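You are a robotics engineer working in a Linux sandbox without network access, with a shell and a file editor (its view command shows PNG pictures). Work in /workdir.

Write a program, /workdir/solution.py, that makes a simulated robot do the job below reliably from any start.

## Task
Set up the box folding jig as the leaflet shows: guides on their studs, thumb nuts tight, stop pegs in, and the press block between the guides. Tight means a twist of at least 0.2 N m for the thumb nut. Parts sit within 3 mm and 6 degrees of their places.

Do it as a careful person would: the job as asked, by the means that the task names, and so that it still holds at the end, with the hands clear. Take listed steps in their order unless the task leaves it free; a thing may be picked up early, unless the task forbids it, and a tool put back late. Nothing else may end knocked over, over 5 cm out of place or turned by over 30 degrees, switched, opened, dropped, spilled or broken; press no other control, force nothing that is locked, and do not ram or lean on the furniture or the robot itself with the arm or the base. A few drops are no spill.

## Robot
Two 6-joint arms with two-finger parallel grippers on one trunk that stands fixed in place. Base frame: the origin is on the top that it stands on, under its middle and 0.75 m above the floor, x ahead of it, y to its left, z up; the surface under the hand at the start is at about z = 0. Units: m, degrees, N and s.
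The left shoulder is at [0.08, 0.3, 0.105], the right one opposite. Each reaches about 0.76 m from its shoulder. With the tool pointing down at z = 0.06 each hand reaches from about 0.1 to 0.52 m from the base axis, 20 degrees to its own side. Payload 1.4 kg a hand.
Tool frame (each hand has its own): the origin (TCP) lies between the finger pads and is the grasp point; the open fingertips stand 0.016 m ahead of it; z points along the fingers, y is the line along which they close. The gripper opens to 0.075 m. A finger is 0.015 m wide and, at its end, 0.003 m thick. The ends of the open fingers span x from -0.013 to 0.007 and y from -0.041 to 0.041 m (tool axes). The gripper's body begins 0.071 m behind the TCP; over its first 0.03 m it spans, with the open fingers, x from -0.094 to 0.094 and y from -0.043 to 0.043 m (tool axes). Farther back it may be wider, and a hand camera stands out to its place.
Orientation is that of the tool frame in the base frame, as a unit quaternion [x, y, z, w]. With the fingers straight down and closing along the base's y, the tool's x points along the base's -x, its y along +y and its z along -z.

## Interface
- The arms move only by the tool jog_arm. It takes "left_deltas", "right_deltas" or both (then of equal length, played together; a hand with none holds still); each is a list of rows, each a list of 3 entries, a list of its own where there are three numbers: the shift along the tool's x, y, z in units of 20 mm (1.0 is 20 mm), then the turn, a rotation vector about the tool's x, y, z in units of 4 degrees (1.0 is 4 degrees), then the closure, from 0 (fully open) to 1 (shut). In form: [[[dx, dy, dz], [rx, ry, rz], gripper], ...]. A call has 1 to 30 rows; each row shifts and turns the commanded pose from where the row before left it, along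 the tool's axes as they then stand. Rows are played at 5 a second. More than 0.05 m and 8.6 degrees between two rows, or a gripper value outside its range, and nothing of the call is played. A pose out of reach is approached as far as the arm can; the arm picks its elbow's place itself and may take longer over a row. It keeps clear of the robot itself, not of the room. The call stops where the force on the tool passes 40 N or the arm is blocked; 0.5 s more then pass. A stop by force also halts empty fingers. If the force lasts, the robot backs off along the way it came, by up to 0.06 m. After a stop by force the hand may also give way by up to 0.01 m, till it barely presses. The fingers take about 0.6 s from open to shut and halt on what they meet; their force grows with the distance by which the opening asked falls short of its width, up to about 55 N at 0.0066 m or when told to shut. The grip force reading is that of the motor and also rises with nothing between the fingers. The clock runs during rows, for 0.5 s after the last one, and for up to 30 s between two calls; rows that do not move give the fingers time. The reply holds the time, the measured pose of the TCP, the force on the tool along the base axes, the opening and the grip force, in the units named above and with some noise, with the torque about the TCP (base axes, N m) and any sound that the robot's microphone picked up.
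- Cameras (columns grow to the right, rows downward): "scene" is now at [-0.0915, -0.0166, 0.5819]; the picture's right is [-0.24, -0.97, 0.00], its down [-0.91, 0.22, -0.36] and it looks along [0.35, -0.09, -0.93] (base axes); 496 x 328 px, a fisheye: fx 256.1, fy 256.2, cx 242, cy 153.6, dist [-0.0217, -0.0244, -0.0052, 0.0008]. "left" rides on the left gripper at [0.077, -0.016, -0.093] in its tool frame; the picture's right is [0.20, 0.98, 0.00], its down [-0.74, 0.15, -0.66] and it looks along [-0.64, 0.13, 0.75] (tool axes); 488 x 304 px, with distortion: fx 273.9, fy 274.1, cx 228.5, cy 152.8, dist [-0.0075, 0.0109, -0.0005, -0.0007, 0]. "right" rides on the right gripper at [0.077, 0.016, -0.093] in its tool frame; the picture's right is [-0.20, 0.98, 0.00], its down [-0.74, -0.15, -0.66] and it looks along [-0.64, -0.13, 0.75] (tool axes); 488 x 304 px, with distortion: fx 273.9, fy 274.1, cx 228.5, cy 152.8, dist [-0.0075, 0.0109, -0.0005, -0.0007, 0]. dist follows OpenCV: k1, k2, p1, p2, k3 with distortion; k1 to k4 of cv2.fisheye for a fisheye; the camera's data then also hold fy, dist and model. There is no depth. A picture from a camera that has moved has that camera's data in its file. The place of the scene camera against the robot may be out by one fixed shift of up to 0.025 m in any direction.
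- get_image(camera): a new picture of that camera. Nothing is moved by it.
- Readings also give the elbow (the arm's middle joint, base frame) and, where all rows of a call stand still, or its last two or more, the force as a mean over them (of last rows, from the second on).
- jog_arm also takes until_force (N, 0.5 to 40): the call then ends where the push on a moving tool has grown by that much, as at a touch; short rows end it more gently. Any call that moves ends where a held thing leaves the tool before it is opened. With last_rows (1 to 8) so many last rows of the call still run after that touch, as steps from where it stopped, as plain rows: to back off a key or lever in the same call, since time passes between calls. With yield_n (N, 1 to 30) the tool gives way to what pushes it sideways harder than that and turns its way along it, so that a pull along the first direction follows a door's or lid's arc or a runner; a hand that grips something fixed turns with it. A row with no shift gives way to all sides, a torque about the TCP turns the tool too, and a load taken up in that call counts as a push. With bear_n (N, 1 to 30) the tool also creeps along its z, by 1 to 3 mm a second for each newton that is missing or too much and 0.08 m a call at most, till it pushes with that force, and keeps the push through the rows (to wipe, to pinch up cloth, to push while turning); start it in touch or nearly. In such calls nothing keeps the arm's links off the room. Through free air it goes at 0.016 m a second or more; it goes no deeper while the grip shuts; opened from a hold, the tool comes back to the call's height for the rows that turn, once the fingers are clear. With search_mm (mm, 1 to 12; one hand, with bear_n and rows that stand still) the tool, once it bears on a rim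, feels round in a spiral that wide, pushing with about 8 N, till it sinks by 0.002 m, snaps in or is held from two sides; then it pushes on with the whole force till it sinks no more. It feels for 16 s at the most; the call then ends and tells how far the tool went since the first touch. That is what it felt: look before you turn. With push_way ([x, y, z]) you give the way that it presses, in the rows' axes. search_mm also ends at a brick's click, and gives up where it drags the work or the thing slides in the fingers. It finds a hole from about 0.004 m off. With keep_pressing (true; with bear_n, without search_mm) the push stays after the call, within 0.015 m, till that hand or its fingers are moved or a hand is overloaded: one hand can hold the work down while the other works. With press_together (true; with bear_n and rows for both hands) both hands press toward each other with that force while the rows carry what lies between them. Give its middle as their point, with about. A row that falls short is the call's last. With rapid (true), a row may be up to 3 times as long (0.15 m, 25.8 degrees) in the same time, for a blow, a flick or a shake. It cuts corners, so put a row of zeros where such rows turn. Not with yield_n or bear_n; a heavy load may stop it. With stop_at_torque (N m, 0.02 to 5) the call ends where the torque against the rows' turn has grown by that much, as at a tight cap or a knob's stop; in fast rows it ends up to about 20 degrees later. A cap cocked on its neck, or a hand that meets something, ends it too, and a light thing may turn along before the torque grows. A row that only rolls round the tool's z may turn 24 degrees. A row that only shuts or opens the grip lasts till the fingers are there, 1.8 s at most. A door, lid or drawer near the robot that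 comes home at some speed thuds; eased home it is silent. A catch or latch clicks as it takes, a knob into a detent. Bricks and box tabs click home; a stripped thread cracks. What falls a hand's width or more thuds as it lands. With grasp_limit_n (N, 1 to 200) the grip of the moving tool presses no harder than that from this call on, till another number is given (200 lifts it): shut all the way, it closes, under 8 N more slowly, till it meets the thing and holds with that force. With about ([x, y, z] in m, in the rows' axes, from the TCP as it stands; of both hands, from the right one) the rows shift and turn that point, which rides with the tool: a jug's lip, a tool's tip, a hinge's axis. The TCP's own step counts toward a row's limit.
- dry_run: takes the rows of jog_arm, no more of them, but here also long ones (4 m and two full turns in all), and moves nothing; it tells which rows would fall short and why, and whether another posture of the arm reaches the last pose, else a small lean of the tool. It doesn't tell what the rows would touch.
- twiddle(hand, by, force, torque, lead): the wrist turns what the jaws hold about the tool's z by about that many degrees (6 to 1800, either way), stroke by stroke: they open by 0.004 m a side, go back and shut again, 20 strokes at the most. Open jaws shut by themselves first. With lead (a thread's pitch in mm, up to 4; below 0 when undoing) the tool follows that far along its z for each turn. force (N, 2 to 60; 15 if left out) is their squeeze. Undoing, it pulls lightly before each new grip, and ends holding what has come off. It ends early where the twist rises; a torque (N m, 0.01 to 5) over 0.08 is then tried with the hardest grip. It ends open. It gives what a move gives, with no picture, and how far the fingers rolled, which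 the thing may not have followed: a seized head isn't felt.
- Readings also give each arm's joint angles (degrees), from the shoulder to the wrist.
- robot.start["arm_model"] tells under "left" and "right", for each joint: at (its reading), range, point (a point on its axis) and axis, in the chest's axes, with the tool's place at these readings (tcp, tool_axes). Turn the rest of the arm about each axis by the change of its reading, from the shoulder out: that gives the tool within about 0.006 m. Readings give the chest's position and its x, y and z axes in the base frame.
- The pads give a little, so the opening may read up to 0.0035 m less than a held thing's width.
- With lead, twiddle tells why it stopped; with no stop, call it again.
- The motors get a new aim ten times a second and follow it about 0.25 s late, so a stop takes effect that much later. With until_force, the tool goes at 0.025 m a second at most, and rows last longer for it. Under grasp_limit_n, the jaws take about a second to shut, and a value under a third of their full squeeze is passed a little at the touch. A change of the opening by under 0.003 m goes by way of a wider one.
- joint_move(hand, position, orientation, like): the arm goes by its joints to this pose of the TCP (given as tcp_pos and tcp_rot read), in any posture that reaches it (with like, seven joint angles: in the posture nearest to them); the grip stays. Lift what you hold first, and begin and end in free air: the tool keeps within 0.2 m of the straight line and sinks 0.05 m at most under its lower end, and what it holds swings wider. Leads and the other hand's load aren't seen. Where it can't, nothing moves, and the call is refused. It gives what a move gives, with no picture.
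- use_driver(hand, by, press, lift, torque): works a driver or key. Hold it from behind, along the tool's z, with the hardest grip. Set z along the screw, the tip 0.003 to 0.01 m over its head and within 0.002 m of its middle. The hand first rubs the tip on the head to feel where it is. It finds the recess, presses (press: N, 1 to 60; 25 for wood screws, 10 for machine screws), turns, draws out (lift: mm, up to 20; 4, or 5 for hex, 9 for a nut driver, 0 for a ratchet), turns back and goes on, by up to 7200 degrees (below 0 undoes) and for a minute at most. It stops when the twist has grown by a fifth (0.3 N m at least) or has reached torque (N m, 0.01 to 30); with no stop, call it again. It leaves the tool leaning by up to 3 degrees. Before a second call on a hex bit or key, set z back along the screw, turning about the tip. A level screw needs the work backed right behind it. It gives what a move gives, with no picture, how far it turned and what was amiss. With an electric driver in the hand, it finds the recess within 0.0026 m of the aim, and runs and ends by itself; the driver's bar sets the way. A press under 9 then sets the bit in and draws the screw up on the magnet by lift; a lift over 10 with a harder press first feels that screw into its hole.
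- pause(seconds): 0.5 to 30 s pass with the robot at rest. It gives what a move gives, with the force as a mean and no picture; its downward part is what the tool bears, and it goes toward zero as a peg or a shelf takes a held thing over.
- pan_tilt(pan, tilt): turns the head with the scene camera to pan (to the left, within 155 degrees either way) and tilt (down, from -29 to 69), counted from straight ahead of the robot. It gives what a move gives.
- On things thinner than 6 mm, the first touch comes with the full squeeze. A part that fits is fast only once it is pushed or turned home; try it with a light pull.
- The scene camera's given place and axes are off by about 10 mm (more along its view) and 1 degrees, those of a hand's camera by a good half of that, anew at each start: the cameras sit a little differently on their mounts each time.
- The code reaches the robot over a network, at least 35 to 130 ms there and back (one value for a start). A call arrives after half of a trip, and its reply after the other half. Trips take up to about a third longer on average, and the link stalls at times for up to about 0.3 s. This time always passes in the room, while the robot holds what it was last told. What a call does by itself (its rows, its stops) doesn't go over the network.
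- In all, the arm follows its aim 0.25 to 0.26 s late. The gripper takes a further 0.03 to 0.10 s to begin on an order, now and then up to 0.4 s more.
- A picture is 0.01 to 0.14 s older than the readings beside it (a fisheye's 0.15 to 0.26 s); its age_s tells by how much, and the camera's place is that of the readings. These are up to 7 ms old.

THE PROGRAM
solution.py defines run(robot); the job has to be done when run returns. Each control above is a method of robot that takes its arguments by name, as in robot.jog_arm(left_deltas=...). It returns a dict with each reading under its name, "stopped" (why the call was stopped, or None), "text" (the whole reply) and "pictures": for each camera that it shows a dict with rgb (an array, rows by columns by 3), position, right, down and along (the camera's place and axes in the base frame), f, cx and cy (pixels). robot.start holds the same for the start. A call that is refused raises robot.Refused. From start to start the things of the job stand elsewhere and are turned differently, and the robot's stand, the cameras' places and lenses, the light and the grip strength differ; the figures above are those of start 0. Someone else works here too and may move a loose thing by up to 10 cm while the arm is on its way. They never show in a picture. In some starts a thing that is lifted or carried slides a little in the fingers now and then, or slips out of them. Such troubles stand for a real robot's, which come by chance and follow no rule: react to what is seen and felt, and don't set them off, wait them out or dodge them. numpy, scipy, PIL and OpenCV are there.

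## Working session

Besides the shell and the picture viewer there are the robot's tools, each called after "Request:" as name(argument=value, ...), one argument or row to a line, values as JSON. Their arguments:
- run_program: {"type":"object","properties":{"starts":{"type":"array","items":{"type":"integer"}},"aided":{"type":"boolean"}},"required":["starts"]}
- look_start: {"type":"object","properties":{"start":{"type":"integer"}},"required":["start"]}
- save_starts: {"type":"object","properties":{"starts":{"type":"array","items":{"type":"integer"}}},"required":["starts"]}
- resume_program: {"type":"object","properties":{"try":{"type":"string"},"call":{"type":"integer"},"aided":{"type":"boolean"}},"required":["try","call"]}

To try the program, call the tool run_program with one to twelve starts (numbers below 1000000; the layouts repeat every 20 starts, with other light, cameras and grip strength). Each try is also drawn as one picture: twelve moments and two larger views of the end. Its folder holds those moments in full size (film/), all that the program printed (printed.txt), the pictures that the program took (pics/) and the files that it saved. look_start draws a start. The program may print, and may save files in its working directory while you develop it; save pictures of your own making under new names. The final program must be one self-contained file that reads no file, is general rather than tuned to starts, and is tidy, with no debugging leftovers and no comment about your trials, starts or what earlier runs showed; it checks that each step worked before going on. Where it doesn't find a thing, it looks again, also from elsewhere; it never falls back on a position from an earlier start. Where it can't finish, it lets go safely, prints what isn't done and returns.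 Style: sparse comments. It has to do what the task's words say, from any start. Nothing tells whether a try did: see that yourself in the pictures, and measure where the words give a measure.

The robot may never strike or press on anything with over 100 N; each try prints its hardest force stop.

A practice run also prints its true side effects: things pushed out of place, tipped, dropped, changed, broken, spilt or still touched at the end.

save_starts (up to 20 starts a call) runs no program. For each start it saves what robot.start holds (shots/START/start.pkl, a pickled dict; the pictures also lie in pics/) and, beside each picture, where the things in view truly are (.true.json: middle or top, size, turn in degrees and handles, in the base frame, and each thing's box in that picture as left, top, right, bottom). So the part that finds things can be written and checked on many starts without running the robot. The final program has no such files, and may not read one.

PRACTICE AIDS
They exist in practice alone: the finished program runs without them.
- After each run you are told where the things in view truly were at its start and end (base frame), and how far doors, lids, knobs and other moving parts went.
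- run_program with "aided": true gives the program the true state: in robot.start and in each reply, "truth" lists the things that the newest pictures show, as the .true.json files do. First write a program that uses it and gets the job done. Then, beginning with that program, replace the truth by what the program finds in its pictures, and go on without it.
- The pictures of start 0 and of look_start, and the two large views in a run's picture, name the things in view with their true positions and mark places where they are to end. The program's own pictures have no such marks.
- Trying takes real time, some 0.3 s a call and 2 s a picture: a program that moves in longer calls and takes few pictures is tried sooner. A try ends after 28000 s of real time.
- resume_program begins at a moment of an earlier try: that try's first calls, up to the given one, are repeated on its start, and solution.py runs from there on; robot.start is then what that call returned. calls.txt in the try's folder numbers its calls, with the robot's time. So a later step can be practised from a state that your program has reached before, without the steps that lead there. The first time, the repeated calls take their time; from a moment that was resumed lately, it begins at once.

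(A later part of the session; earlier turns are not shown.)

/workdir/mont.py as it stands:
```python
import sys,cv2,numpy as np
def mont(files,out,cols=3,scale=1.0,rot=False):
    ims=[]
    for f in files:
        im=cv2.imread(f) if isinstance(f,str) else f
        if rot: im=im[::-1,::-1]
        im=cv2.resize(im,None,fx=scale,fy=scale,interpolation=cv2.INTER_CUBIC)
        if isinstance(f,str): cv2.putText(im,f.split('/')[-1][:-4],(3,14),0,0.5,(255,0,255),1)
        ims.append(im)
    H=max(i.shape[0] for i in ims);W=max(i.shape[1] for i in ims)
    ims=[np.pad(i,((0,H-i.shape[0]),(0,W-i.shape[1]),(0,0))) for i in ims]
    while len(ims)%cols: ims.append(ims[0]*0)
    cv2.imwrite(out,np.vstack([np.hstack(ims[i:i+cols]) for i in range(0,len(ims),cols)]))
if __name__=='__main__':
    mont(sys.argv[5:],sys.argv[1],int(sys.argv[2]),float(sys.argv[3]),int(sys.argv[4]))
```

Request:
run_program(
  starts=[12,14,16,0,2,6,8,9,10,11,17,18],
  aided=true,
)

```text
start 12: the program ran to its end; ended at 912 s after 486 calls; force stops 0; side effects: none; picture: runs/012_start12/film.png
truly, at the start (base frame, m): blue guide middle [0.433, 0.216, 0.03], turned -86.0 degrees; blue guide middle [0.433, 0.313, 0.03], turned -96.0 degrees; yellow guide middle [0.324, 0.23, 0.03], turned -112.0 degrees; yellow guide middle [0.308, 0.317, 0.03], turned -83.0 degrees; stop peg middle [0.25, -0.222, 0.032], turned 90.0 degrees; stop peg middle [0.25, -0.288, 0.032], turned 90.0 degrees; wooden press block middle [0.435, -0.255, 0.041], turned -90.0 degrees; thumb nut middle [0.317, -0.182, 0.016], turned 90.0 degrees; thumb nut middle [0.317, -0.234, 0.016], turned 90.0 degrees; thumb nut middle [0.317, -0.286, 0.016], turned 90.0 degrees; thumb nut middle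 [0.317, -0.338, 0.016], turned 90.0 degrees; jig plate middle [0.365, 0.005, 0.025], turned -90.0 degrees; white parts board middle [0.365, 0.005, 0.01], turned -90.0 degrees; jig leaflet middle [0.622, 0.005, 0.133], turned -90.0 degrees
truly, at the end (base frame, m): blue guide middle [0.268, 0.005, 0.042], turned -90.0 degrees; blue guide middle [0.461, 0.005, 0.042], turned 93.0 degrees; yellow guide middle [0.364, 0.111, 0.042], turned 180.0 degrees; yellow guide middle [0.365, -0.1, 0.042], turned 1.0 degrees; stop peg middle [0.268, 0.11, 0.032], turned 141.0 degrees; wooden press block middle [0.363, 0.005, 0.053], turned -89.0 degrees; thumb nut middle [0.479, 0.005, 0.036], turned 110.0 degrees; thumb nut middle [0.365, 0.128, 0.036], turned 112.0 degrees; thumb nut middle [0.25, 0.005, 0.036], turned -164.0 degrees; thumb nut middle [0.365, -0.119, 0.036], turned 17.0 degrees; jig plate middle [0.365, 0.005, 0.025], turned -90.0 degrees; white parts board middle [0.365, 0.005, 0.01], turned -90.0 degrees
The jig is set up.

start 14: the program ran to its end; ended at 819 s after 422 calls; force stops 0; side effects: none; picture: runs/012_start14/film.png
truly, at the start (base frame, m): blue guide middle [0.433, 0.316, 0.03], turned -86.0 degrees; blue guide middle [0.433, 0.413, 0.03], turned -96.0 degrees; yellow guide middle [0.308, 0.314, 0.03], turned -93.0 degrees; yellow guide middle [0.308, 0.417, 0.03], turned -83.0 degrees; stop peg middle [0.25, -0.122, 0.032], turned 90.0 degrees; stop peg middle [0.25, -0.188, 0.032], turned 90.0 degrees; wooden press block middle [0.435, -0.155, 0.041], turned -90.0 degrees; thumb nut middle [0.317, -0.082, 0.016], turned 90.0 degrees; thumb nut middle [0.317, -0.134, 0.016], turned 90.0 degrees;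 thumb nut middle [0.317, -0.186, 0.016], turned 90.0 degrees; thumb nut middle [0.317, -0.238, 0.016], turned 90.0 degrees; jig plate middle [0.365, 0.105, 0.025], turned -90.0 degrees; white parts board middle [0.365, 0.105, 0.01], turned -90.0 degrees; jig leaflet middle [0.622, 0.105, 0.133], turned -90.0 degrees
truly, at the end (base frame, m): blue guide middle [0.268, 0.106, 0.042], turned -90.0 degrees; blue guide middle [0.461, 0.106, 0.042], turned 90.0 degrees; yellow guide middle [0.364, 0.211, 0.042], turned 180.0 degrees; yellow guide middle [0.365, 0.0, 0.042], turned 1.0 degrees; stop peg middle [0.269, 0.21, 0.032], turned 85.0 degrees; wooden press block middle [0.363, 0.105, 0.053], turned -89.0 degrees; thumb nut middle [0.479, 0.105, 0.036], turned -155.0 degrees; thumb nut middle [0.365, 0.229, 0.036], turned -124.0 degrees; thumb nut middle [0.365, -0.018, 0.036], turned 14.0 degrees; thumb nut middle [0.25, 0.105, 0.036], turned -148.0 degrees; jig plate middle [0.365, 0.105, 0.025], turned -90.0 degrees; white parts board middle [0.365, 0.105, 0.01], turned -90.0 degrees
The jig is set up.

start 16: the program ran to its end; ended at 1024 s after 511 calls; force stops 0; side effects: none; picture: runs/012_start16/film.png
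truly, at the start (base frame, m): blue guide middle [0.433, 0.266, 0.03], turned -86.0 degrees; blue guide middle [0.433, 0.363, 0.03], turned -96.0 degrees; yellow guide middle [0.33, 0.254, 0.03], turned 131.0 degrees; yellow guide middle [0.308, 0.367, 0.03], turned -83.0 degrees; stop peg middle [0.248, -0.121, 0.016], turned 1.0 degrees; stop peg middle [0.25, -0.238, 0.032], turned 90.0 degrees; wooden press block middle [0.435, -0.205, 0.041], turned -90.0 degrees; thumb nut middle [0.317, -0.132, 0.016], turned 90.0 degrees; thumb nut middle [0.317, -0.184, 0.016], turned 90.0 degrees; thumb nut middle [0.317, -0.236, 0.016], turned 90.0 degrees; thumb nut middle [0.317, -0.288, 0.016], turned 90.0 degrees; jig plate middle [0.365, 0.055, 0.025], turned -90.0 degrees; white parts board middle [0.365, 0.055, 0.01], turned -90.0 degrees; jig leaflet middle [0.622, 0.055, 0.133], turned -90.0 degrees
truly, at the end (base frame, m): blue guide middle [0.268, 0.055, 0.042], turned -90.0 degrees; blue guide middle [0.461, 0.056, 0.042], turned 90.0 degrees; yellow guide middle [0.364, 0.161, 0.042], turned 179.0 degrees; yellow guide middle [0.365, -0.05, 0.042], turned 1.0 degrees; stop peg middle [0.44, -0.125, 0.016], turned 68.0 degrees; stop peg middle [0.269, 0.16, 0.032], turned 137.0 degrees; wooden press block middle [0.435, -0.205, 0.041], turned -90.0 degrees; thumb nut middle [0.479, 0.055, 0.036], turned -56.0 degrees; thumb nut middle [0.365, 0.179, 0.036], turned -171.0 degrees; thumb nut middle [0.365, -0.068, 0.036], turned 16.0 degrees; thumb nut middle [0.25, 0.055, 0.036], turned -165.0 degrees; jig plate middle [0.365, 0.055, 0.025], turned -90.0 degrees; white parts board middle [0.365, 0.055, 0.01], turned -90.0 degrees
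Stopped: no way to take the stop peg to its place
Not done: far right stop peg, press block

start 0: the program ran to its end; ended at 879 s after 449 calls; force stops 0; side effects: none; picture: runs/012_start0/film.png
truly, at the start (base frame, m): blue guide middle [0.433, 0.266, 0.03], turned -86.0 degrees; blue guide middle [0.433, 0.363, 0.03], turned -96.0 degrees; yellow guide middle [0.303, 0.272, 0.03], turned -103.0 degrees; yellow guide middle [0.308, 0.367, 0.03], turned -83.0 degrees; stop peg middle [0.25, -0.172, 0.032], turned 90.0 degrees; stop peg middle [0.25, -0.238, 0.032], turned 90.0 degrees; wooden press block middle [0.435, -0.205, 0.041], turned -90.0 degrees; thumb nut middle [0.317, -0.132, 0.016], turned 90.0 degrees; thumb nut middle [0.317, -0.184, 0.016], turned 90.0 degrees; thumb nut middle [0.317, -0.236, 0.016], turned 90.0 degrees; thumb nut middle [0.317, -0.288, 0.016], turned 90.0 degrees; jig plate middle [0.365, 0.055, 0.025], turned -90.0 degrees; white parts board middle [0.365, 0.055, 0.01], turned -90.0 degrees; jig leaflet middle [0.622, 0.055, 0.133], turned -90.0 degrees
truly, at the end (base frame, m): blue guide middle [0.268, 0.056, 0.042], turned -90.0 degrees; blue guide middle [0.461, 0.055, 0.042], turned 93.0 degrees; yellow guide middle [0.364, 0.161, 0.042], turned 180.0 degrees; yellow guide middle [0.364, -0.05, 0.042], turned 2.0 degrees; stop peg middle [0.269, 0.16, 0.032], turned -106.0 degrees; wooden press block middle [0.363, 0.054, 0.053], turned -90.0 degrees; thumb nut middle [0.479, 0.055, 0.036], turned -54.0 degrees; thumb nut middle [0.365, 0.179, 0.036], turned 111.0 degrees; thumb nut middle [0.25, 0.055, 0.036], turned -175.0 degrees; thumb nut middle [0.365, -0.068, 0.036],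 turned 55.0 degrees; jig plate middle [0.365, 0.055, 0.025], turned -90.0 degrees; white parts board middle [0.365, 0.055, 0.01], turned -90.0 degrees
The jig is set up.

start 2: the program ran to its end; ended at 870 s after 443 calls; force stops 0; side effects: none; picture: runs/012_start2/film.png
truly, at the start (base frame, m): blue guide middle [0.434, 0.279, 0.03], turned -82.0 degrees; blue guide middle [0.433, 0.363, 0.03], turned -96.0 degrees; yellow guide middle [0.309, 0.264, 0.03], turned -168.0 degrees; yellow guide middle [0.308, 0.367, 0.03], turned -83.0 degrees; stop peg middle [0.25, -0.172, 0.032], turned 90.0 degrees; stop peg middle [0.25, -0.238, 0.032], turned 90.0 degrees; wooden press block middle [0.435, -0.205, 0.041], turned -90.0 degrees; thumb nut middle [0.31, -0.123, 0.016], turned 11.0 degrees; thumb nut middle [0.317, -0.184, 0.016], turned 90.0 degrees; thumb nut middle [0.317, -0.236, 0.016], turned 90.0 degrees; thumb nut middle [0.317, -0.288, 0.016], turned 90.0 degrees; jig plate middle [0.365, 0.055, 0.025], turned -90.0 degrees; white parts board middle [0.365, 0.055, 0.01], turned -90.0 degrees; jig leaflet middle [0.622, 0.055, 0.133], turned -90.0 degrees
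truly, at the end (base frame, m): blue guide middle [0.268, 0.056, 0.042], turned -90.0 degrees; blue guide middle [0.461, 0.055, 0.042], turned 93.0 degrees; yellow guide middle [0.365, 0.16, 0.042], turned 179.0 degrees; yellow guide middle [0.365, -0.05, 0.042], turned 1.0 degrees; stop peg middle [0.269, 0.161, 0.032], turned -121.0 degrees; wooden press block middle [0.363, 0.054, 0.053], turned -90.0 degrees; thumb nut middle [0.479, 0.055, 0.036], turned 23.0 degrees; thumb nut middle [0.365, 0.179, 0.036], turned 107.0 degrees; thumb nut middle [0.365, -0.068, 0.036], turned 20.0 degrees; thumb nut middle [0.25, 0.055, 0.036], turned -161.0 degrees; jig plate middle [0.365, 0.055, 0.025], turned -90.0 degrees; white parts board middle [0.365, 0.055, 0.01], turned -90.0 degrees
The jig is set up.

start 6: the program ran to its end; ended at 909 s after 463 calls; force stops 0; side effects: none; picture: runs/012_start6/film.png
truly, at the start (base frame, m): blue guide middle [0.433, 0.266, 0.03], turned -86.0 degrees; blue guide middle [0.433, 0.363, 0.03], turned -96.0 degrees; yellow guide middle [0.343, 0.257, 0.03], turned 42.0 degrees; yellow guide middle [0.308, 0.367, 0.03], turned -83.0 degrees; stop peg middle [0.25, -0.172, 0.032], turned 90.0 degrees; stop peg middle [0.25, -0.238, 0.032], turned 90.0 degrees; wooden press block middle [0.435, -0.205, 0.041], turned -90.0 degrees; thumb nut middle [0.317, -0.132, 0.016], turned 90.0 degrees; thumb nut middle [0.317, -0.184, 0.016], turned 90.0 degrees; thumb nut middle [0.317, -0.236, 0.016], turned 90.0 degrees; thumb nut middle [0.317, -0.288, 0.016], turned 90.0 degrees; jig plate middle [0.365, 0.055, 0.025], turned -90.0 degrees; white parts board middle [0.365, 0.055, 0.01], turned -90.0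 degrees; jig leaflet middle [0.622, 0.055, 0.133], turned -90.0 degrees
truly, at the end (base frame, m): blue guide middle [0.269, 0.056, 0.042], turned -89.0 degrees; blue guide middle [0.461, 0.055, 0.042], turned 92.0 degrees; yellow guide middle [0.365, 0.161, 0.042], turned 180.0 degrees; yellow guide middle [0.364, -0.05, 0.042], turned 1.0 degrees; stop peg middle [0.269, 0.16, 0.032], turned -127.0 degrees; wooden press block middle [0.364, 0.054, 0.053], turned -89.0 degrees; thumb nut middle [0.479, 0.055, 0.036], turned -53.0 degrees; thumb nut middle [0.365, 0.179, 0.036], turned 98.0 degrees; thumb nut middle [0.25, 0.055, 0.036], turned 179.0 degrees; thumb nut middle [0.365, -0.068, 0.036], turned 71.0 degrees; jig plate middle [0.365, 0.055, 0.025], turned -90.0 degrees; white parts board middle [0.365, 0.055, 0.01], turned -90.0 degrees
The jig is set up.

start 8: the program ran to its end; ended at 773 s after 453 calls; force stops 0; side effects: none; picture: runs/012_start8/film.png
truly, at the start (base frame, m): blue guide middle [0.433, 0.266, 0.03], turned -86.0 degrees; blue guide middle [0.433, 0.363, 0.03], turned -96.0 degrees; yellow guide middle [0.315, 0.274, 0.03], turned 55.0 degrees; yellow guide middle [0.308, 0.367, 0.03], turned -83.0 degrees; stop peg middle [0.25, -0.172, 0.032], turned 90.0 degrees; stop peg middle [0.25, -0.238, 0.032], turned 90.0 degrees; wooden press block middle [0.435, -0.205, 0.041], turned -90.0 degrees; thumb nut middle [0.317, -0.132, 0.016], turned 90.0 degrees; thumb nut middle [0.317, -0.184, 0.016], turned 90.0 degrees; thumb nut middle [0.317, -0.236, 0.016], turned 90.0 degrees; thumb nut middle [0.317, -0.288, 0.016], turned 90.0 degrees; jig plate middle [0.365, 0.055, 0.025], turned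 -90.0 degrees; white parts board middle [0.365, 0.055, 0.01], turned -90.0 degrees; jig leaflet middle [0.622, 0.055, 0.133], turned -90.0 degrees
truly, at the end (base frame, m): blue guide middle [0.268, 0.055, 0.042], turned -89.0 degrees; blue guide middle [0.461, 0.055, 0.042], turned 90.0 degrees; yellow guide middle [0.364, 0.161, 0.042], turned 179.0 degrees; yellow guide middle [0.364, -0.051, 0.042], turned 0.0 degrees; stop peg middle [0.269, 0.16, 0.032], turned -116.0 degrees; wooden press block middle [0.363, 0.055, 0.053], turned -89.0 degrees; thumb nut middle [0.479, 0.055, 0.042], turned 129.0 degrees; thumb nut middle [0.364, 0.178, 0.042], turned 180.0 degrees; thumb nut middle [0.25, 0.055, 0.042], turned -150.0 degrees; thumb nut middle [0.365, -0.068, 0.042], turned 69.0 degrees; jig plate middle [0.365, 0.055, 0.025], turned -90.0 degrees; white parts board middle [0.365, 0.055, 0.01], turned -90.0 degrees
The jig is set up.

start 9: the program ran to its end; ended at 521 s after 253 calls; force stops 0; side effects: none; picture: runs/012_start9/film.png
truly, at the start (base frame, m): blue guide middle [0.46, 0.275, 0.03], turned 93.0 degrees; blue guide middle [0.433, 0.363, 0.03], turned -96.0 degrees; yellow guide middle [0.308, 0.264, 0.03], turned -93.0 degrees; yellow guide middle [0.308, 0.367, 0.03], turned -83.0 degrees; stop peg middle [0.25, -0.172, 0.032], turned 90.0 degrees; stop peg middle [0.25, -0.238, 0.032], turned 90.0 degrees; wooden press block middle [0.435, -0.205, 0.041], turned -90.0 degrees; thumb nut middle [0.317, -0.132, 0.016], turned 90.0 degrees; thumb nut middle [0.317, -0.184, 0.016], turned 90.0 degrees; thumb nut middle [0.317, -0.236, 0.016], turned 90.0 degrees; thumb nut middle [0.317, -0.288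, 0.016], turned 90.0 degrees; jig plate middle [0.365, 0.055, 0.025], turned -90.0 degrees; white parts board middle [0.365, 0.055, 0.01], turned -90.0 degrees; jig leaflet middle [0.622, 0.055, 0.133], turned -90.0 degrees
truly, at the end (base frame, m): blue guide middle [0.268, 0.055, 0.042], turned -90.0 degrees; blue guide middle [0.461, 0.055, 0.042], turned 90.0 degrees; yellow guide middle [0.364, 0.16, 0.042], turned 179.0 degrees; yellow guide middle [0.365, -0.05, 0.042], turned 1.0 degrees; stop peg middle [0.25, -0.172, 0.032], turned 90.0 degrees; stop peg middle [0.25, -0.238, 0.032], turned 90.0 degrees; wooden press block middle [0.435, -0.205, 0.041], turned -90.0 degrees; thumb nut middle [0.479, 0.055, 0.042], turned -31.0 degrees; thumb nut middle [0.396, -0.031, 0.033], turned 73.0 degrees; thumb nut middle [0.365, 0.179, 0.042], turned 67.0 degrees; thumb nut middle [0.25, 0.055, 0.042], turned 160.0 degrees; jig plate middle [0.365, 0.055, 0.025], turned -90.0 degrees; white parts board middle [0.365, 0.055, 0.01], turned -90.0 degrees
Stopped: no way to take the thumb nut to its place
Not done: right thumb nut, near left stop peg, far right stop peg, press block

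start 10: the program ran to its end; ended at 609 s after 370 calls; force stops 0; side effects: none; picture: runs/012_start10/film.png
truly, at the start (base frame, m): blue guide middle [0.433, 0.266, 0.03], turned -86.0 degrees; blue guide middle [0.433, 0.363, 0.03], turned -96.0 degrees; yellow guide middle [0.308, 0.264, 0.03], turned -93.0 degrees; yellow guide middle [0.308, 0.367, 0.03], turned -83.0 degrees; stop peg middle [0.25, -0.172, 0.032], turned 90.0 degrees; stop peg middle [0.25, -0.238, 0.032], turned 90.0 degrees; wooden press block middle [0.435, -0.205, 0.041], turned -90.0 degrees; thumb nut middle [0.317, -0.132, 0.016], turned 90.0 degrees; thumb nut middle [0.317, -0.184, 0.016], turned 90.0 degrees; thumb nut middle [0.317, -0.236, 0.016], turned 90.0 degrees; thumb nut middle [0.317, -0.288, 0.016], turned 90.0 degrees; jig plate middle [0.365, 0.055, 0.025], turned -90.0 degrees; white parts board middle [0.365, 0.055, 0.01], turned -90.0 degrees; jig leaflet middle [0.622, 0.055, 0.133], turned -90.0 degrees
truly, at the end (base frame, m): blue guide middle [0.268, 0.055, 0.042], turned -90.0 degrees; blue guide middle [0.461, 0.055, 0.042], turned 89.0 degrees; yellow guide middle [0.365, 0.161, 0.042], turned 180.0 degrees; yellow guide middle [0.365, -0.051, 0.042], turned 0.0 degrees; stop peg middle [0.461, -0.05, 0.032], turned -90.0 degrees; stop peg middle [0.269, 0.16, 0.032], turned -111.0 degrees; wooden press block middle [0.363, 0.054, 0.053], turned -90.0 degrees; thumb nut middle [0.48, 0.055, 0.042], turned 118.0 degrees; thumb nut middle [0.365, 0.179, 0.042], turned 138.0 degrees; thumb nut middle [0.365, -0.068, 0.042], turned 47.0 degrees; thumb nut middle [0.251, 0.055, 0.042], turned -135.0 degrees; jig plate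 middle [0.365, 0.055, 0.025], turned -90.0 degrees; white parts board middle [0.365, 0.055, 0.01], turned -90.0 degrees
The jig is set up.

start 11: the program ran to its end; ended at 140 s after 93 calls; force stops 0; side effects: jig guide2 is still touched; picture: runs/012_start11/film.png
truly, at the start (base frame, m): blue guide middle [0.383, 0.316, 0.03], turned -86.0 degrees; blue guide middle [0.383, 0.413, 0.03], turned -96.0 degrees; yellow guide middle [0.275, 0.319, 0.03], turned 54.0 degrees; yellow guide middle [0.258, 0.417, 0.03], turned -83.0 degrees; stop peg middle [0.2, -0.122, 0.032], turned 90.0 degrees; stop peg middle [0.2, -0.188, 0.032], turned 90.0 degrees; wooden press block middle [0.385, -0.155, 0.041], turned -90.0 degrees; thumb nut middle [0.267, -0.082, 0.016], turned 90.0 degrees; thumb nut middle [0.267, -0.134, 0.016], turned 90.0 degrees; thumb nut middle [0.267, -0.186, 0.016], turned 90.0 degrees; thumb nut middle [0.267, -0.238, 0.016], turned 90.0 degrees; jig plate middle [0.315, 0.105, 0.025], turned -90.0 degrees; white parts board middle [0.315, 0.105, 0.01], turned -90.0 degrees; jig leaflet middle [0.572, 0.105, 0.133], turned -90.0 degrees
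truly, at the end (base frame, m): blue guide middle [0.218, 0.105, 0.042], turned -90.0 degrees; blue guide middle [0.411, 0.105, 0.042], turned 90.0 degrees; yellow guide middle [0.199, 0.287, 0.049], turned 90.0 degrees; yellow guide middle [0.258, 0.417, 0.03], turned -83.0 degrees; stop peg middle [0.2, -0.122, 0.032], turned 90.0 degrees; stop peg middle [0.2, -0.188, 0.032], turned 90.0 degrees; wooden press block middle [0.385, -0.155, 0.041], turned -90.0 degrees; thumb nut middle [0.267, -0.082, 0.016], turned 90.0 degrees; thumb nut middle [0.267, -0.134, 0.016], turned 90.0 degrees; thumb nut middle [0.267, -0.186, 0.016], turned 90.0 degrees; thumb nut middle [0.267, -0.238, 0.016], turned 90.0 degrees; jig plate middle [0.315, 0.105, 0.025], turned -90.0 degrees; white parts board middle [0.315, 0.105, 0.01], turned -90.0 degrees; jig leaflet middle [0.572, 0.105, 0.133], turned -90.0 degrees
Stopped: a pose was out of reach
Not done: left guide, right guide, far thumb nut, left thumb nut, near thumb nut, right thumb nut, near left stop peg, far right stop peg, press block

start 17: the program ran to its end; ended at 1038 s after 688 calls; force stops 0; side effects: none; picture: runs/012_start17/film.png
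truly, at the start (base frame, m): blue guide middle [0.388, 0.323, 0.03], turned 152.0 degrees; blue guide middle [0.383, 0.413, 0.03], turned -96.0 degrees; yellow guide middle [0.268, 0.31, 0.03], turned 147.0 degrees; yellow guide middle [0.258, 0.417, 0.03], turned -83.0 degrees; stop peg middle [0.2, -0.122, 0.032], turned 90.0 degrees; stop peg middle [0.2, -0.188, 0.032], turned 90.0 degrees; wooden press block middle [0.385, -0.155, 0.041], turned -90.0 degrees; thumb nut middle [0.267, -0.082, 0.016], turned 90.0 degrees; thumb nut middle [0.267, -0.134, 0.016], turned 90.0 degrees; thumb nut middle [0.267, -0.186, 0.016], turned 90.0 degrees; thumb nut middle [0.267, -0.238, 0.016], turned 90.0 degrees; jig plate middle [0.315, 0.105, 0.025], turned -90.0 degrees; white parts board middle [0.315, 0.105, 0.01], turned -90.0 degrees; jig leaflet middle [0.572, 0.105, 0.133], turned -90.0 degrees
truly, at the end (base frame, m): blue guide middle [0.412, 0.104, 0.042], turned 90.0 degrees; blue guide middle [0.218, 0.105, 0.042], turned -90.0 degrees; yellow guide middle [0.315, 0.21, 0.042], turned 179.0 degrees; yellow guide middle [0.315, 0.0, 0.042], turned 1.0 degrees; stop peg middle [0.219, 0.21, 0.032], turned 29.0 degrees; wooden press block middle [0.386, -0.155, 0.041], turned -91.0 degrees; thumb nut middle [0.43, 0.105, 0.042], turned 148.0 degrees; thumb nut middle [0.315, 0.228, 0.042], turned 53.0 degrees; thumb nut middle [0.315, -0.019, 0.042], turned 47.0 degrees; thumb nut middle [0.201, 0.105, 0.042], turned -70.0 degrees; jig plate middle [0.315, 0.105, 0.025], turned -90.0 degrees; white parts board middle [0.315, 0.105, 0.01], turned -90.0 degrees; jig leaflet middle [0.572, 0.105, 0.133], turned -90.0 degrees
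Stopped: the part was not found
Not done: far right stop peg, press block

start 18: the program ran to its end; ended at 398 s after 251 calls; force stops 0; side effects: none; picture: runs/012_start18/film.png
truly, at the start (base frame, m): blue guide middle [0.383, 0.216, 0.03], turned -86.0 degrees; blue guide middle [0.383, 0.313, 0.03], turned -96.0 degrees; yellow guide middle [0.288, 0.205, 0.03], turned 57.0 degrees; yellow guide middle [0.258, 0.317, 0.03], turned -83.0 degrees; stop peg middle [0.2, -0.222, 0.032], turned 90.0 degrees; stop peg middle [0.2, -0.288, 0.032], turned 90.0 degrees; wooden press block middle [0.385, -0.255, 0.041], turned -90.0 degrees; thumb nut middle [0.267, -0.182, 0.016], turned 90.0 degrees; thumb nut middle [0.267, -0.234, 0.016], turned 90.0 degrees; thumb nut middle [0.267, -0.286, 0.016], turned 90.0 degrees; thumb nut middle [0.267, -0.338, 0.016], turned 90.0 degrees; jig plate middle [0.315, 0.005, 0.025], turned -90.0 degrees; white parts board middle [0.315, 0.005, 0.01], turned -90.0 degrees; jig leaflet middle [0.572, 0.005, 0.133], turned -90.0 degrees
truly, at the end (base frame, m): blue guide middle [0.411, 0.005, 0.042], turned 89.0 degrees; blue guide middle [0.218, 0.005, 0.042], turned -89.0 degrees; yellow guide middle [0.315, -0.1, 0.042], turned 1.0 degrees; yellow guide middle [0.315, 0.111, 0.042], turned -180.0 degrees; stop peg middle [0.2, -0.222, 0.032], turned 90.0 degrees; stop peg middle [0.2, -0.288, 0.032], turned 90.0 degrees; wooden press block middle [0.386, -0.255, 0.041], turned -90.0 degrees; thumb nut middle [0.315, 0.128, 0.042], turned -85.0 degrees; thumb nut middle [0.201, 0.005, 0.042], turned 163.0 degrees; thumb nut middle [0.43, 0.005, 0.042], turned 12.0 degrees; thumb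 nut middle [0.315, -0.119, 0.042], turned 103.0 degrees; jig plate middle [0.315, 0.005, 0.025], turned -90.0 degrees; white parts board middle [0.315, 0.005, 0.01], turned -90.0 degrees
Stopped: a pose was out of reach
Not done: near left stop peg, far right stop peg, press block
```

```bash
cd /workdir && for k in 16 9 11; do echo "== $k"; grep "plan \|TROUBLE\|END\|DROPPED\|Trace\|Error" runs/012_start$k/log.txt | cut -c1-200 | tail -32; done
```

```text
== 16
[15 22s r29] plan near guide 1.736 left near guide [-114.5    0.    20. ] 0.07438
[18 26s r34] plan near guide 1.741 left near guide [-114.5    0.    20. ] 0.07438
[36 52s r76] plan far guide 1.766 left far guide [114.5   0.   20. ] 0.07438
[39 58s r83] plan far guide 1.79 left far guide [114.5   0.   20. ] 0.07438
[63 94s r144] plan left guide 1.617 left left guide [  0.  123.5  20. ] 0.07438
[80 118s r183] plan right guide 1.814 left right guide [   0.  -123.5   20. ] 0.07438
[100 149s r234] plan far thumb nut 0.9179 left far thumb nut [114.5   0.   34. ] 0.2975
[103 157s r246] plan far thumb nut 0.9045 left far thumb nut [114.5   0.   34. ] 0.2975
[183 326s r586] plan left thumb nut 1.313 left left thumb nut [  0.  123.5  34. ] 0.6694
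[197 350s r617] TROUBLE stopped in row 10 (left hand): the held thing left the tool; the commanded pose is now the measured one
[201 355s r624] plan left thumb nut 4.179 left left thumb nut [  0.  123.5  34. ] 2.678
[262 443s r793] TROUBLE the thumb nut did not go into its place
[266 454s r817] plan left thumb nut 0.09812 left left thumb nut [  0.  123.5  34. ] 0
[309 560s r1082] plan near thumb nut 0.5762 right near thumb nut [-114.5    0.    34. ] 0.07438
[317 576s r1108] plan near thumb nut 0.402 right near thumb nut [-114.5    0.    34. ] 0.07438
[372 706s r1473] plan right thumb nut 0.3538 right right thumb nut [   0.  -123.5   34. ] 0.07438
[428 837s r1881] plan near left stop peg 0.746 right near left stop peg [-96. 105.  20.] 0.6694
[431 841s r1890] plan near left stop peg 0.7466 right near left stop peg [-96. 105.  20.] 0.6694
[448 868s r1968] plan far right stop peg 10.56 right spot [ -45.  -278.5   16. ] 0.6694
[451 884s r2003] plan far right stop peg 10.61 right spot [ -45.  -278.5   16. ] 0.6694
[461 905s r2057] TROUBLE the stop peg does not sit in the fingers as it should
[465 914s r2082] plan far right stop peg 4.742 right far right stop peg [  96. -105.   20.] 3.306
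[468 920s r2095] plan far right stop peg 4.49 right far right stop peg [  96. -105.   20.] 3.306
[479 935s r2141] TROUBLE the stop peg does not sit in the fingers as it should
[482 943s r2163] plan far right stop peg 0.3197 right far right stop peg [  96. -105.   20.] 0.2975
[485 946s r2171] plan far right stop peg 0.3625 right far right stop peg [  96. -105.   20.] 0.2975
[493 967s r2226] TROUBLE no way to take the stop peg to its place
[497 979s r2255] TROUBLE no way to take the stop peg to its place
[501 992s r2286] TROUBLE no way to take the stop peg to its place
[505 1005s r2316] TROUBLE no way to take the stop peg to its place
[509 1019s r2350] TROUBLE no way to take the stop peg to its place
[511 1024s r2360] END real 2360 cpu 123
== 9
[18 25s r36] plan near guide 1.817 left near guide [-114.5    0.    20. ] 0.07438
[35 51s r78] plan far guide 1.765 left far guide [114.5   0.   20. ] 0.07438
[54 83s r126] plan left guide 1.794 left left guide [  0.  123.5  20. ] 0.07438
[63 100s r146] DROPPED yellow guide 6 13 ([-45.0, 195.0, 30.0], -105.0, 0)
[63 100s r146] TROUBLE forced
[67 104s r151] plan left guide 1.763 left left guide [  0.  123.5  20. ] 0.07438
[81 124s r184] plan right guide 1.809 left right guide [   0.  -123.5   20. ] 0.07438
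[90 140s r204] DROPPED yellow guide 9 28 ([-34.0, 287.0, 30.0], -81.0, 0)
[90 140s r204] TROUBLE forced
[96 147s r214] plan right guide 1.987 left right guide [   0.  -123.5   20. ] 0.07438
[99 152s r219] plan right guide 1.783 left right guide [   0.  -123.5   20. ] 0.07438
[115 176s r266] plan far thumb nut 0.8236 left far thumb nut [114.5   0.   34. ] 0.07438
[118 184s r276] plan far thumb nut 0.7837 left far thumb nut [114.5   0.   34. ] 0.07438
[141 222s r342] plan left thumb nut 1.63 left left thumb nut [  0.  123.5  34. ] 1.19
[150 241s r364] DROPPED thumb nut 27 32 ([31.0, 25.0, 28.0], 124.0, 0)
[150 241s r364] TROUBLE forced
[154 246s r371] plan left thumb nut 4.948 left left thumb nut [  0.  123.5  34. ] 3.306
[181 289s r441] plan near thumb nut 0.5767 right near thumb nut [-114.5    0.    34. ] 0.07438
[189 304s r460] plan near thumb nut 0.3251 right near thumb nut [-114.5    0.    34. ] 0.07438
[192 310s r467] plan near thumb nut 0.2907 right near thumb nut [-114.5    0.    34. ] 0.07438
[195 314s r472] plan near thumb nut 0.2247 right near thumb nut [-114.5    0.    34. ] 0
[210 336s r525] plan right thumb nut 16.77 left spot [-120.   180.    24.5] 0.6694
[214 368s r553] plan right thumb nut 0.7162 left right thumb nut [   0.  -123.5   34. ] 0.07438
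[223 384s r573] DROPPED thumb nut 10 13 ([31.0, -86.0, 33.0], 73.0, 90)
[223 384s r573] TROUBLE forced
[231 414s r617] TROUBLE no way to take the thumb nut to its place
[235 433s r646] TROUBLE no way to take the thumb nut to its place
[239 455s r681] TROUBLE no way to take the thumb nut to its place
[243 477s r715] TROUBLE no way to take the thumb nut to its place
[247 498s r749] TROUBLE no way to take the thumb nut to its place
[251 516s r777] TROUBLE no way to take the thumb nut to its place
[253 521s r781] END real 781 cpu 158
== 11
[8 9s r17] plan near guide 1.974 left near guide [-114.5    0.    20. ] 0.2975
[15 21s r33] plan near guide 1.761 left near guide [-114.5    0.    20. ] 0.2975
[18 26s r38] plan near guide 1.762 left near guide [-114.5    0.    20. ] 0.2975
[35 50s r80] plan far guide 1.736 left far guide [114.5   0.   20. ] 0.07438
[38 56s r87] plan far guide 1.735 left far guide [114.5   0.   20. ] 0.07438
[54 80s r127] plan left guide 2.593 left left guide [  0.  123.5  20. ] 0.6694
[57 84s r135] plan left guide 4.806 left spot [-101.8  180.     8. ] 0
[64 97s r152] TROUBLE a pose was out of reach
[66 100s r157] TROUBLE a pose was out of reach
[68 103s r160] TROUBLE a pose was out of reach
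[70 106s r165] TROUBLE a pose was out of reach
[72 109s r169] TROUBLE a pose was out of reach
[75 113s r175] TROUBLE a pose was out of reach
[78 118s r181] TROUBLE a pose was out of reach
[80 121s r186] TROUBLE a pose was out of reach
[82 124s r190] TROUBLE a pose was out of reach
[84 127s r195] TROUBLE a pose was out of reach
[86 130s r198] TROUBLE a pose was out of reach
[88 133s r202] TROUBLE a pose was out of reach
[91 137s r208] TROUBLE a pose was out of reach
[93 140s r212] TROUBLE a pose was out of reach
[93 140s r212] END real 212 cpu 9
```

```bash
cd /workdir && for k in 17 18 8 10; do echo "== $k"; grep "TROUBLE\|END\|DROPPED\|Trace\|Error" runs/012_start$k/log.txt | cut -c1-200 | tail -25; done; for k in 12 14 0 2 6; do echo "== $k"; grep "TROUBLE\|END\|DROPPED\|Trace\|Error" runs/012_start$k/log.txt | cut -c1-200 | tail; done
```

```text
== 17
[27 42s r55] DROPPED blue guide 11 27 ([72.0, 217.0, 30.0], 153.0, 0)
[27 42s r55] TROUBLE forced
[40 60s r91] TROUBLE the blue guide does not sit in the fingers as it should
[81 132s r210] TROUBLE no way to take the blue guide to its place
[127 204s r320] DROPPED yellow guide 12 30 ([0.0, 105.0, 42.0], 179.0, 0)
[127 204s r320] TROUBLE forced
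[172 274s r423] DROPPED thumb nut 4 17 ([-48.0, -189.0, 16.0], 90.0, 0)
[172 274s r423] TROUBLE forced
[208 330s r500] DROPPED thumb nut 9 21 ([-17.0, -181.0, 16.0], 66.0, 0)
[208 330s r500] TROUBLE forced
[254 411s r604] DROPPED thumb nut 21 28 ([-18.0, -174.0, 16.0], -100.0, 0)
[254 411s r604] TROUBLE forced
[311 507s r728] DROPPED stop peg 19 33 ([-52.0, -90.0, 28.0], 168.0, 90)
[311 507s r728] TROUBLE forced
[361 597s r866] DROPPED stop peg 25 33 ([148.0, 122.0, 24.0], 71.0, 100)
[361 597s r866] TROUBLE forced
[456 724s r1049] TROUBLE the part was not found
[502 785s r1142] TROUBLE the part was not found
[548 847s r1238] TROUBLE the part was not found
[594 910s r1341] TROUBLE the part was not found
[640 971s r1452] TROUBLE the part was not found
[686 1032s r1561] TROUBLE the part was not found
[688 1038s r1570] END real 1570 cpu 112
== 18
[27 40s r54] DROPPED blue guide 9 20 ([55.0, 172.0, 36.0], -86.0, 13)
[27 40s r54] TROUBLE forced
[54 79s r119] TROUBLE no way to take the blue guide to its place
[58 84s r127] TROUBLE no way to take the blue guide to its place
[104 158s r238] TROUBLE no way to take the yellow guide to its place
[114 174s r258] DROPPED yellow guide 15 37 ([-1.0, 106.0, 42.0], -180.0, 0)
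[114 174s r258] TROUBLE forced
[225 362s r543] TROUBLE a pose was out of reach
[228 366s r547] TROUBLE a pose was out of reach
[231 370s r552] TROUBLE a pose was out of reach
[234 374s r555] TROUBLE a pose was out of reach
[239 380s r562] TROUBLE a pose was out of reach
[244 387s r570] TROUBLE a pose was out of reach
[249 393s r578] TROUBLE a pose was out of reach
[251 398s r582] END real 582 cpu 42
== 8
[46 69s r102] DROPPED blue guide 7 22 ([77.0, 249.0, 30.0], -134.0, 0)
[46 69s r102] TROUBLE forced
[89 136s r202] DROPPED yellow guide 8 21 ([-107.0, 176.0, 30.0], 99.0, 0)
[89 136s r202] TROUBLE forced
[169 254s r391] DROPPED thumb nut 12 14 ([45.0, -104.0, 28.0], 112.0, 0)
[169 254s r391] TROUBLE forced
[205 315s r475] DROPPED thumb nut 18 25 ([57.0, -35.0, 33.0], 126.0, 90)
[205 315s r475] TROUBLE forced
[274 424s r630] DROPPED stop peg 10 28 ([-115.0, -227.0, 32.0], 90.0, 0)
[274 424s r630] TROUBLE forced
[310 498s r744] TROUBLE the stop peg does not sit in the fingers as it should
[339 551s r825] TROUBLE no way to take the stop peg to its place
[377 637s r1000] TROUBLE no way to take the stop peg to its place
[453 773s r1299] END real 1299 cpu 156
== 10
[76 117s r179] DROPPED yellow guide 11 28 ([0.0, 106.0, 42.0], 180.0, 0)
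[76 117s r179] TROUBLE forced
[202 316s r482] DROPPED stop peg 22 25 ([-40.0, 24.0, 28.0], 153.0, 90)
[202 316s r482] TROUBLE forced
[219 370s r566] TROUBLE the stop peg does not sit in the fingers as it should
[317 535s r816] DROPPED press block 16 22 ([82.0, -180.0, 62.0], -95.0, 19)
[317 535s r816] TROUBLE forced
[370 609s r936] END real 936 cpu 86
== 12
[131 213s r348] TROUBLE the fingers did not come round it
[486 912s r2172] END real 2172 cpu 50
== 14
[172 302s r530] TROUBLE the thumb nut was not lifted
[422 819s r1718] END real 1718 cpu 57
== 0
[449 879s r1852] END real 1852 cpu 54
== 2
[116 185s r303] TROUBLE the fingers did not come round it
[443 870s r1950] END real 1950 cpu 51
== 6
[121 195s r314] TROUBLE the fingers did not come round it
[155 277s r464] TROUBLE the fingers did not come round it
[165 294s r498] TROUBLE the fingers did not come round it
[175 310s r518] TROUBLE the fingers did not come round it
[185 327s r551] TROUBLE the fingers did not come round it
[463 909s r1993] END real 1993 cpu 54
```

```bash
cd /workdir && sed -n '/^\[54 /,/^\[68 /p' runs/012_start11/log.txt | cut -c1-420 | head -40; echo; sed -n '/^\[214 /,/^\[231 /p' runs/012_start18/log.txt | cut -c1-420 | head -30; cat rp.py
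```

```text
[54 80s r126]   look left [-0.71 -0.65  0.27  0.12  0.18 -0.11] mat 122/123 board 24/55 plate 8/8 blue 12/22 blue 121/122
[54 80s r126] put far guide True [ 0.08  0.23 -0.41  0.25 -0.26 -0.03]
[54 80s r126] SNAP far guide
[54 80s r127] plan left guide 2.593 left left guide [  0.  123.5  20. ] 0.6694
[57 84s r134]   look left [-0.    0.66  0.28 -0.03 -0.08 -0.06] mat 52/52 board 48/68 yellow 60/61
[57 84s r135] plan left guide 4.806 left spot [-101.8  180.     8. ] 0
[60 90s r143]   look left [ 0.    0.64 -0.15 -0.04 -0.04 -0.07] board 47/83 yellow 101/116 yellow 86/131
[62 93s r146]   look left [-0.07 -0.2   0.2  -0.14 -0.09  0.06] board 33/64 yellow 114/134 yellow 61/98
[62 93s r146] at part [ 0.67  0.93 -1.    0.02 -0.02 -0.37] True
[63 95s r150] width 0.0131 rose 0.02355
[64 97s r152] TEXT jog_arm None ["left hand out of reach, approached as far as the arm can: row 7 (row 7: the arm would meet the robot's body; short by 0.008 m and 2.0 degrees)"]
[64 97s r152] TROUBLE a pose was out of reach
[66 100s r157] TEXT jog_arm None ["left hand out of reach, approached as far as the arm can: row 3 (row 3: the arm would meet the robot's body; short by 0.007 m and 1.0 degrees)"]
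[66 100s r157] TROUBLE a pose was out of reach
[68 103s r160] TEXT jog_arm None ["left hand out of reach, approached as far as the arm can: row 3 (row 3: the arm would meet the robot's body; short by 0.007 m and 1.0 degrees)"]

[214 345s r518]   look right [ 0.06 -0.13  0.26 -0.05 -0.04 -0.03] mat 56/58 board 2/25 blue 65/76 yellow 82/86 block 99/112 nut 63/76
[214 345s r518] hover [ 1.64  0.39 10.85  0.02 -0.16  0.05] miss [-0.99  0.04] grip [-0.03 -0.1   0.04  0.01 -0.15  0.07]
[214 345s r518] trim [-0.99  0.04]
[215 346s r520] trim [0.25 1.3 ]
[216 348s r522] trim [-1.02 -0.06]
[217 350s r525] MISS [0.17 0.56]
[218 351s r529] sunk thumb nut [-1.33 -0.39  0.28 -0.98  1.95 -0.03] [-2.  -1.4  2.6]
[220 354s r534]   look right [ 0.27 -0.11 -0.3   0.03 -0.05  0.03] mat 60/60 board 5/23 blue 65/74 yellow 66/77 block 83/102 nut 77/84
[220 354s r534] put right thumb nut True [-0.38 -0.29  0.58 -0.2  -0.56  0.1 ]
[220 354s r534] SNAP right thumb nut
[220 354s r534] plan near left stop peg 0.1567 right near left stop peg [-96. 105.  20.] 0.07438
[223 358s r540]   look right [ 0.   -0.01  0.09  0.   -0.01  0.  ] board 0/368 peg 46/47
[223 358s r540] plan near left stop peg 0.07578 right near left stop peg [-96. 105.  20.] 0.07438
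[225 362s r543] TEXT jog_arm None ["right hand out of reach, approached as far as the arm can: row 7 (row 7: the arm would meet the robot's body; short by 0.005 m and 7.0 degrees)"]
[225 362s r543] TROUBLE a pose was out of reach
[226 364s r545] plan near left stop peg 0.07578 right near left stop peg [-96. 105.  20.] 0.07438
[228 366s r547] TEXT jog_arm None ["right hand out of reach, approached as far as the arm can: row 3 (row 3: the arm would meet the robot's body; short by 0.006 m and 5.0 degrees)"]
[228 366s r547] TROUBLE a pose was out of reach
[229 368s r549] plan near left stop peg 0.07578 right near left stop peg [-96. 105.  20.] 0.07438
[231 370s r552] TEXT jog_arm None ["right hand out of reach, approached as far as the arm can: row 2 (row 2: the arm would meet the robot's body; short by 0.005 m and 3.0 degrees)"]
"""Offline replay of recorded looks."""
import sys; sys.path.insert(0,'/workdir')
from harness import *
import harness
from mont import mont
def load(run):
    st,REC,LOOK=pickle.load(open(f'/workdir/runs/{run}/rec.pkl','rb')); return st,REC,LOOK
def pic(REC,n,first=0):
    return list(REC[n-1-first][2]['pictures'].values())[0]
def maps(p,which=('yellow','wood','dark')):
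    v=View(p); return np.dstack([v.maps[k] for k in which[::-1]])*255
class Rb:
    start={}; Refused=Exception
    def __init__(s,o): s.o=o
    def get_image(s,camera): return s.o
def jobat(REC,L,first=0):
    n,side,pk,a,k,q,VT=L
    j=Job(Rb(REC[n-1-first][2])); restore(j,pickle.loads(pk)); return j,j.arms[side=='right']
def ov(j,view,raw,bodies,tag='',k=1.5):
    im=cv2.resize(np.ascontiguousarray(raw[:,:,::-1]),None,fx=k,fy=k,interpolation=cv2.INTER_CUBIC)
    bodies=[b for b in bodies if sees(view,b)]
    for b in bodies:
        pts,px,nr,rim=visible_outline(view,b,bodies,3.0)
        if len(px):
            m=find_edges(view,b.shape.colour,px,nr,rim,3)
            for p,mm in zip(px,m): cv2.circle(im,tuple(np.round(((p+0.5)*k-0.5)*16).astype(int)),12,(0,255,0) if abs(mm)<1 else (0,0,255) if np.isnan(mm) else (255,0,255),-1,cv2.LINE_AA,4)
    cv2.putText(im,tag,(4,18),0,0.6,(255,0,255),2); return im
def commands(st,REC,side):
    """Per jog call of a side: n, commanded poses (base), reading."""
    chain=Chain(st['arm_model'][side],np.array(st['chest position'])); out=[]; T=None
    for n,(name,k,o) in enumerate(REC,1):
        if name in('get_image',): continue
        R=frame(Rotation.from_quat(o[side+'_tcp_rot']).as_matrix(),o[side+'_tcp_pos'])
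        q=chain.inverse(R,np.radians(o[side+'_joint angles'])[chain.real])[0]
        if name=='joint_move' and k['hand']==side: T=frame(Rotation.from_quat(k['orientation']).as_matrix(),k['position'])
        if name=='jog_arm' and side+'_deltas' in k:
            Ts=[]
            for s,t,c in k[side+'_deltas']:
                T=T@frame(rot(np.array(t)*4*DEG),np.array(s)*0.02); Ts.append(T)
            out.append((n,np.array(Ts),q,o,k))
            if o['stopped']: T=R
    return chain,out
```

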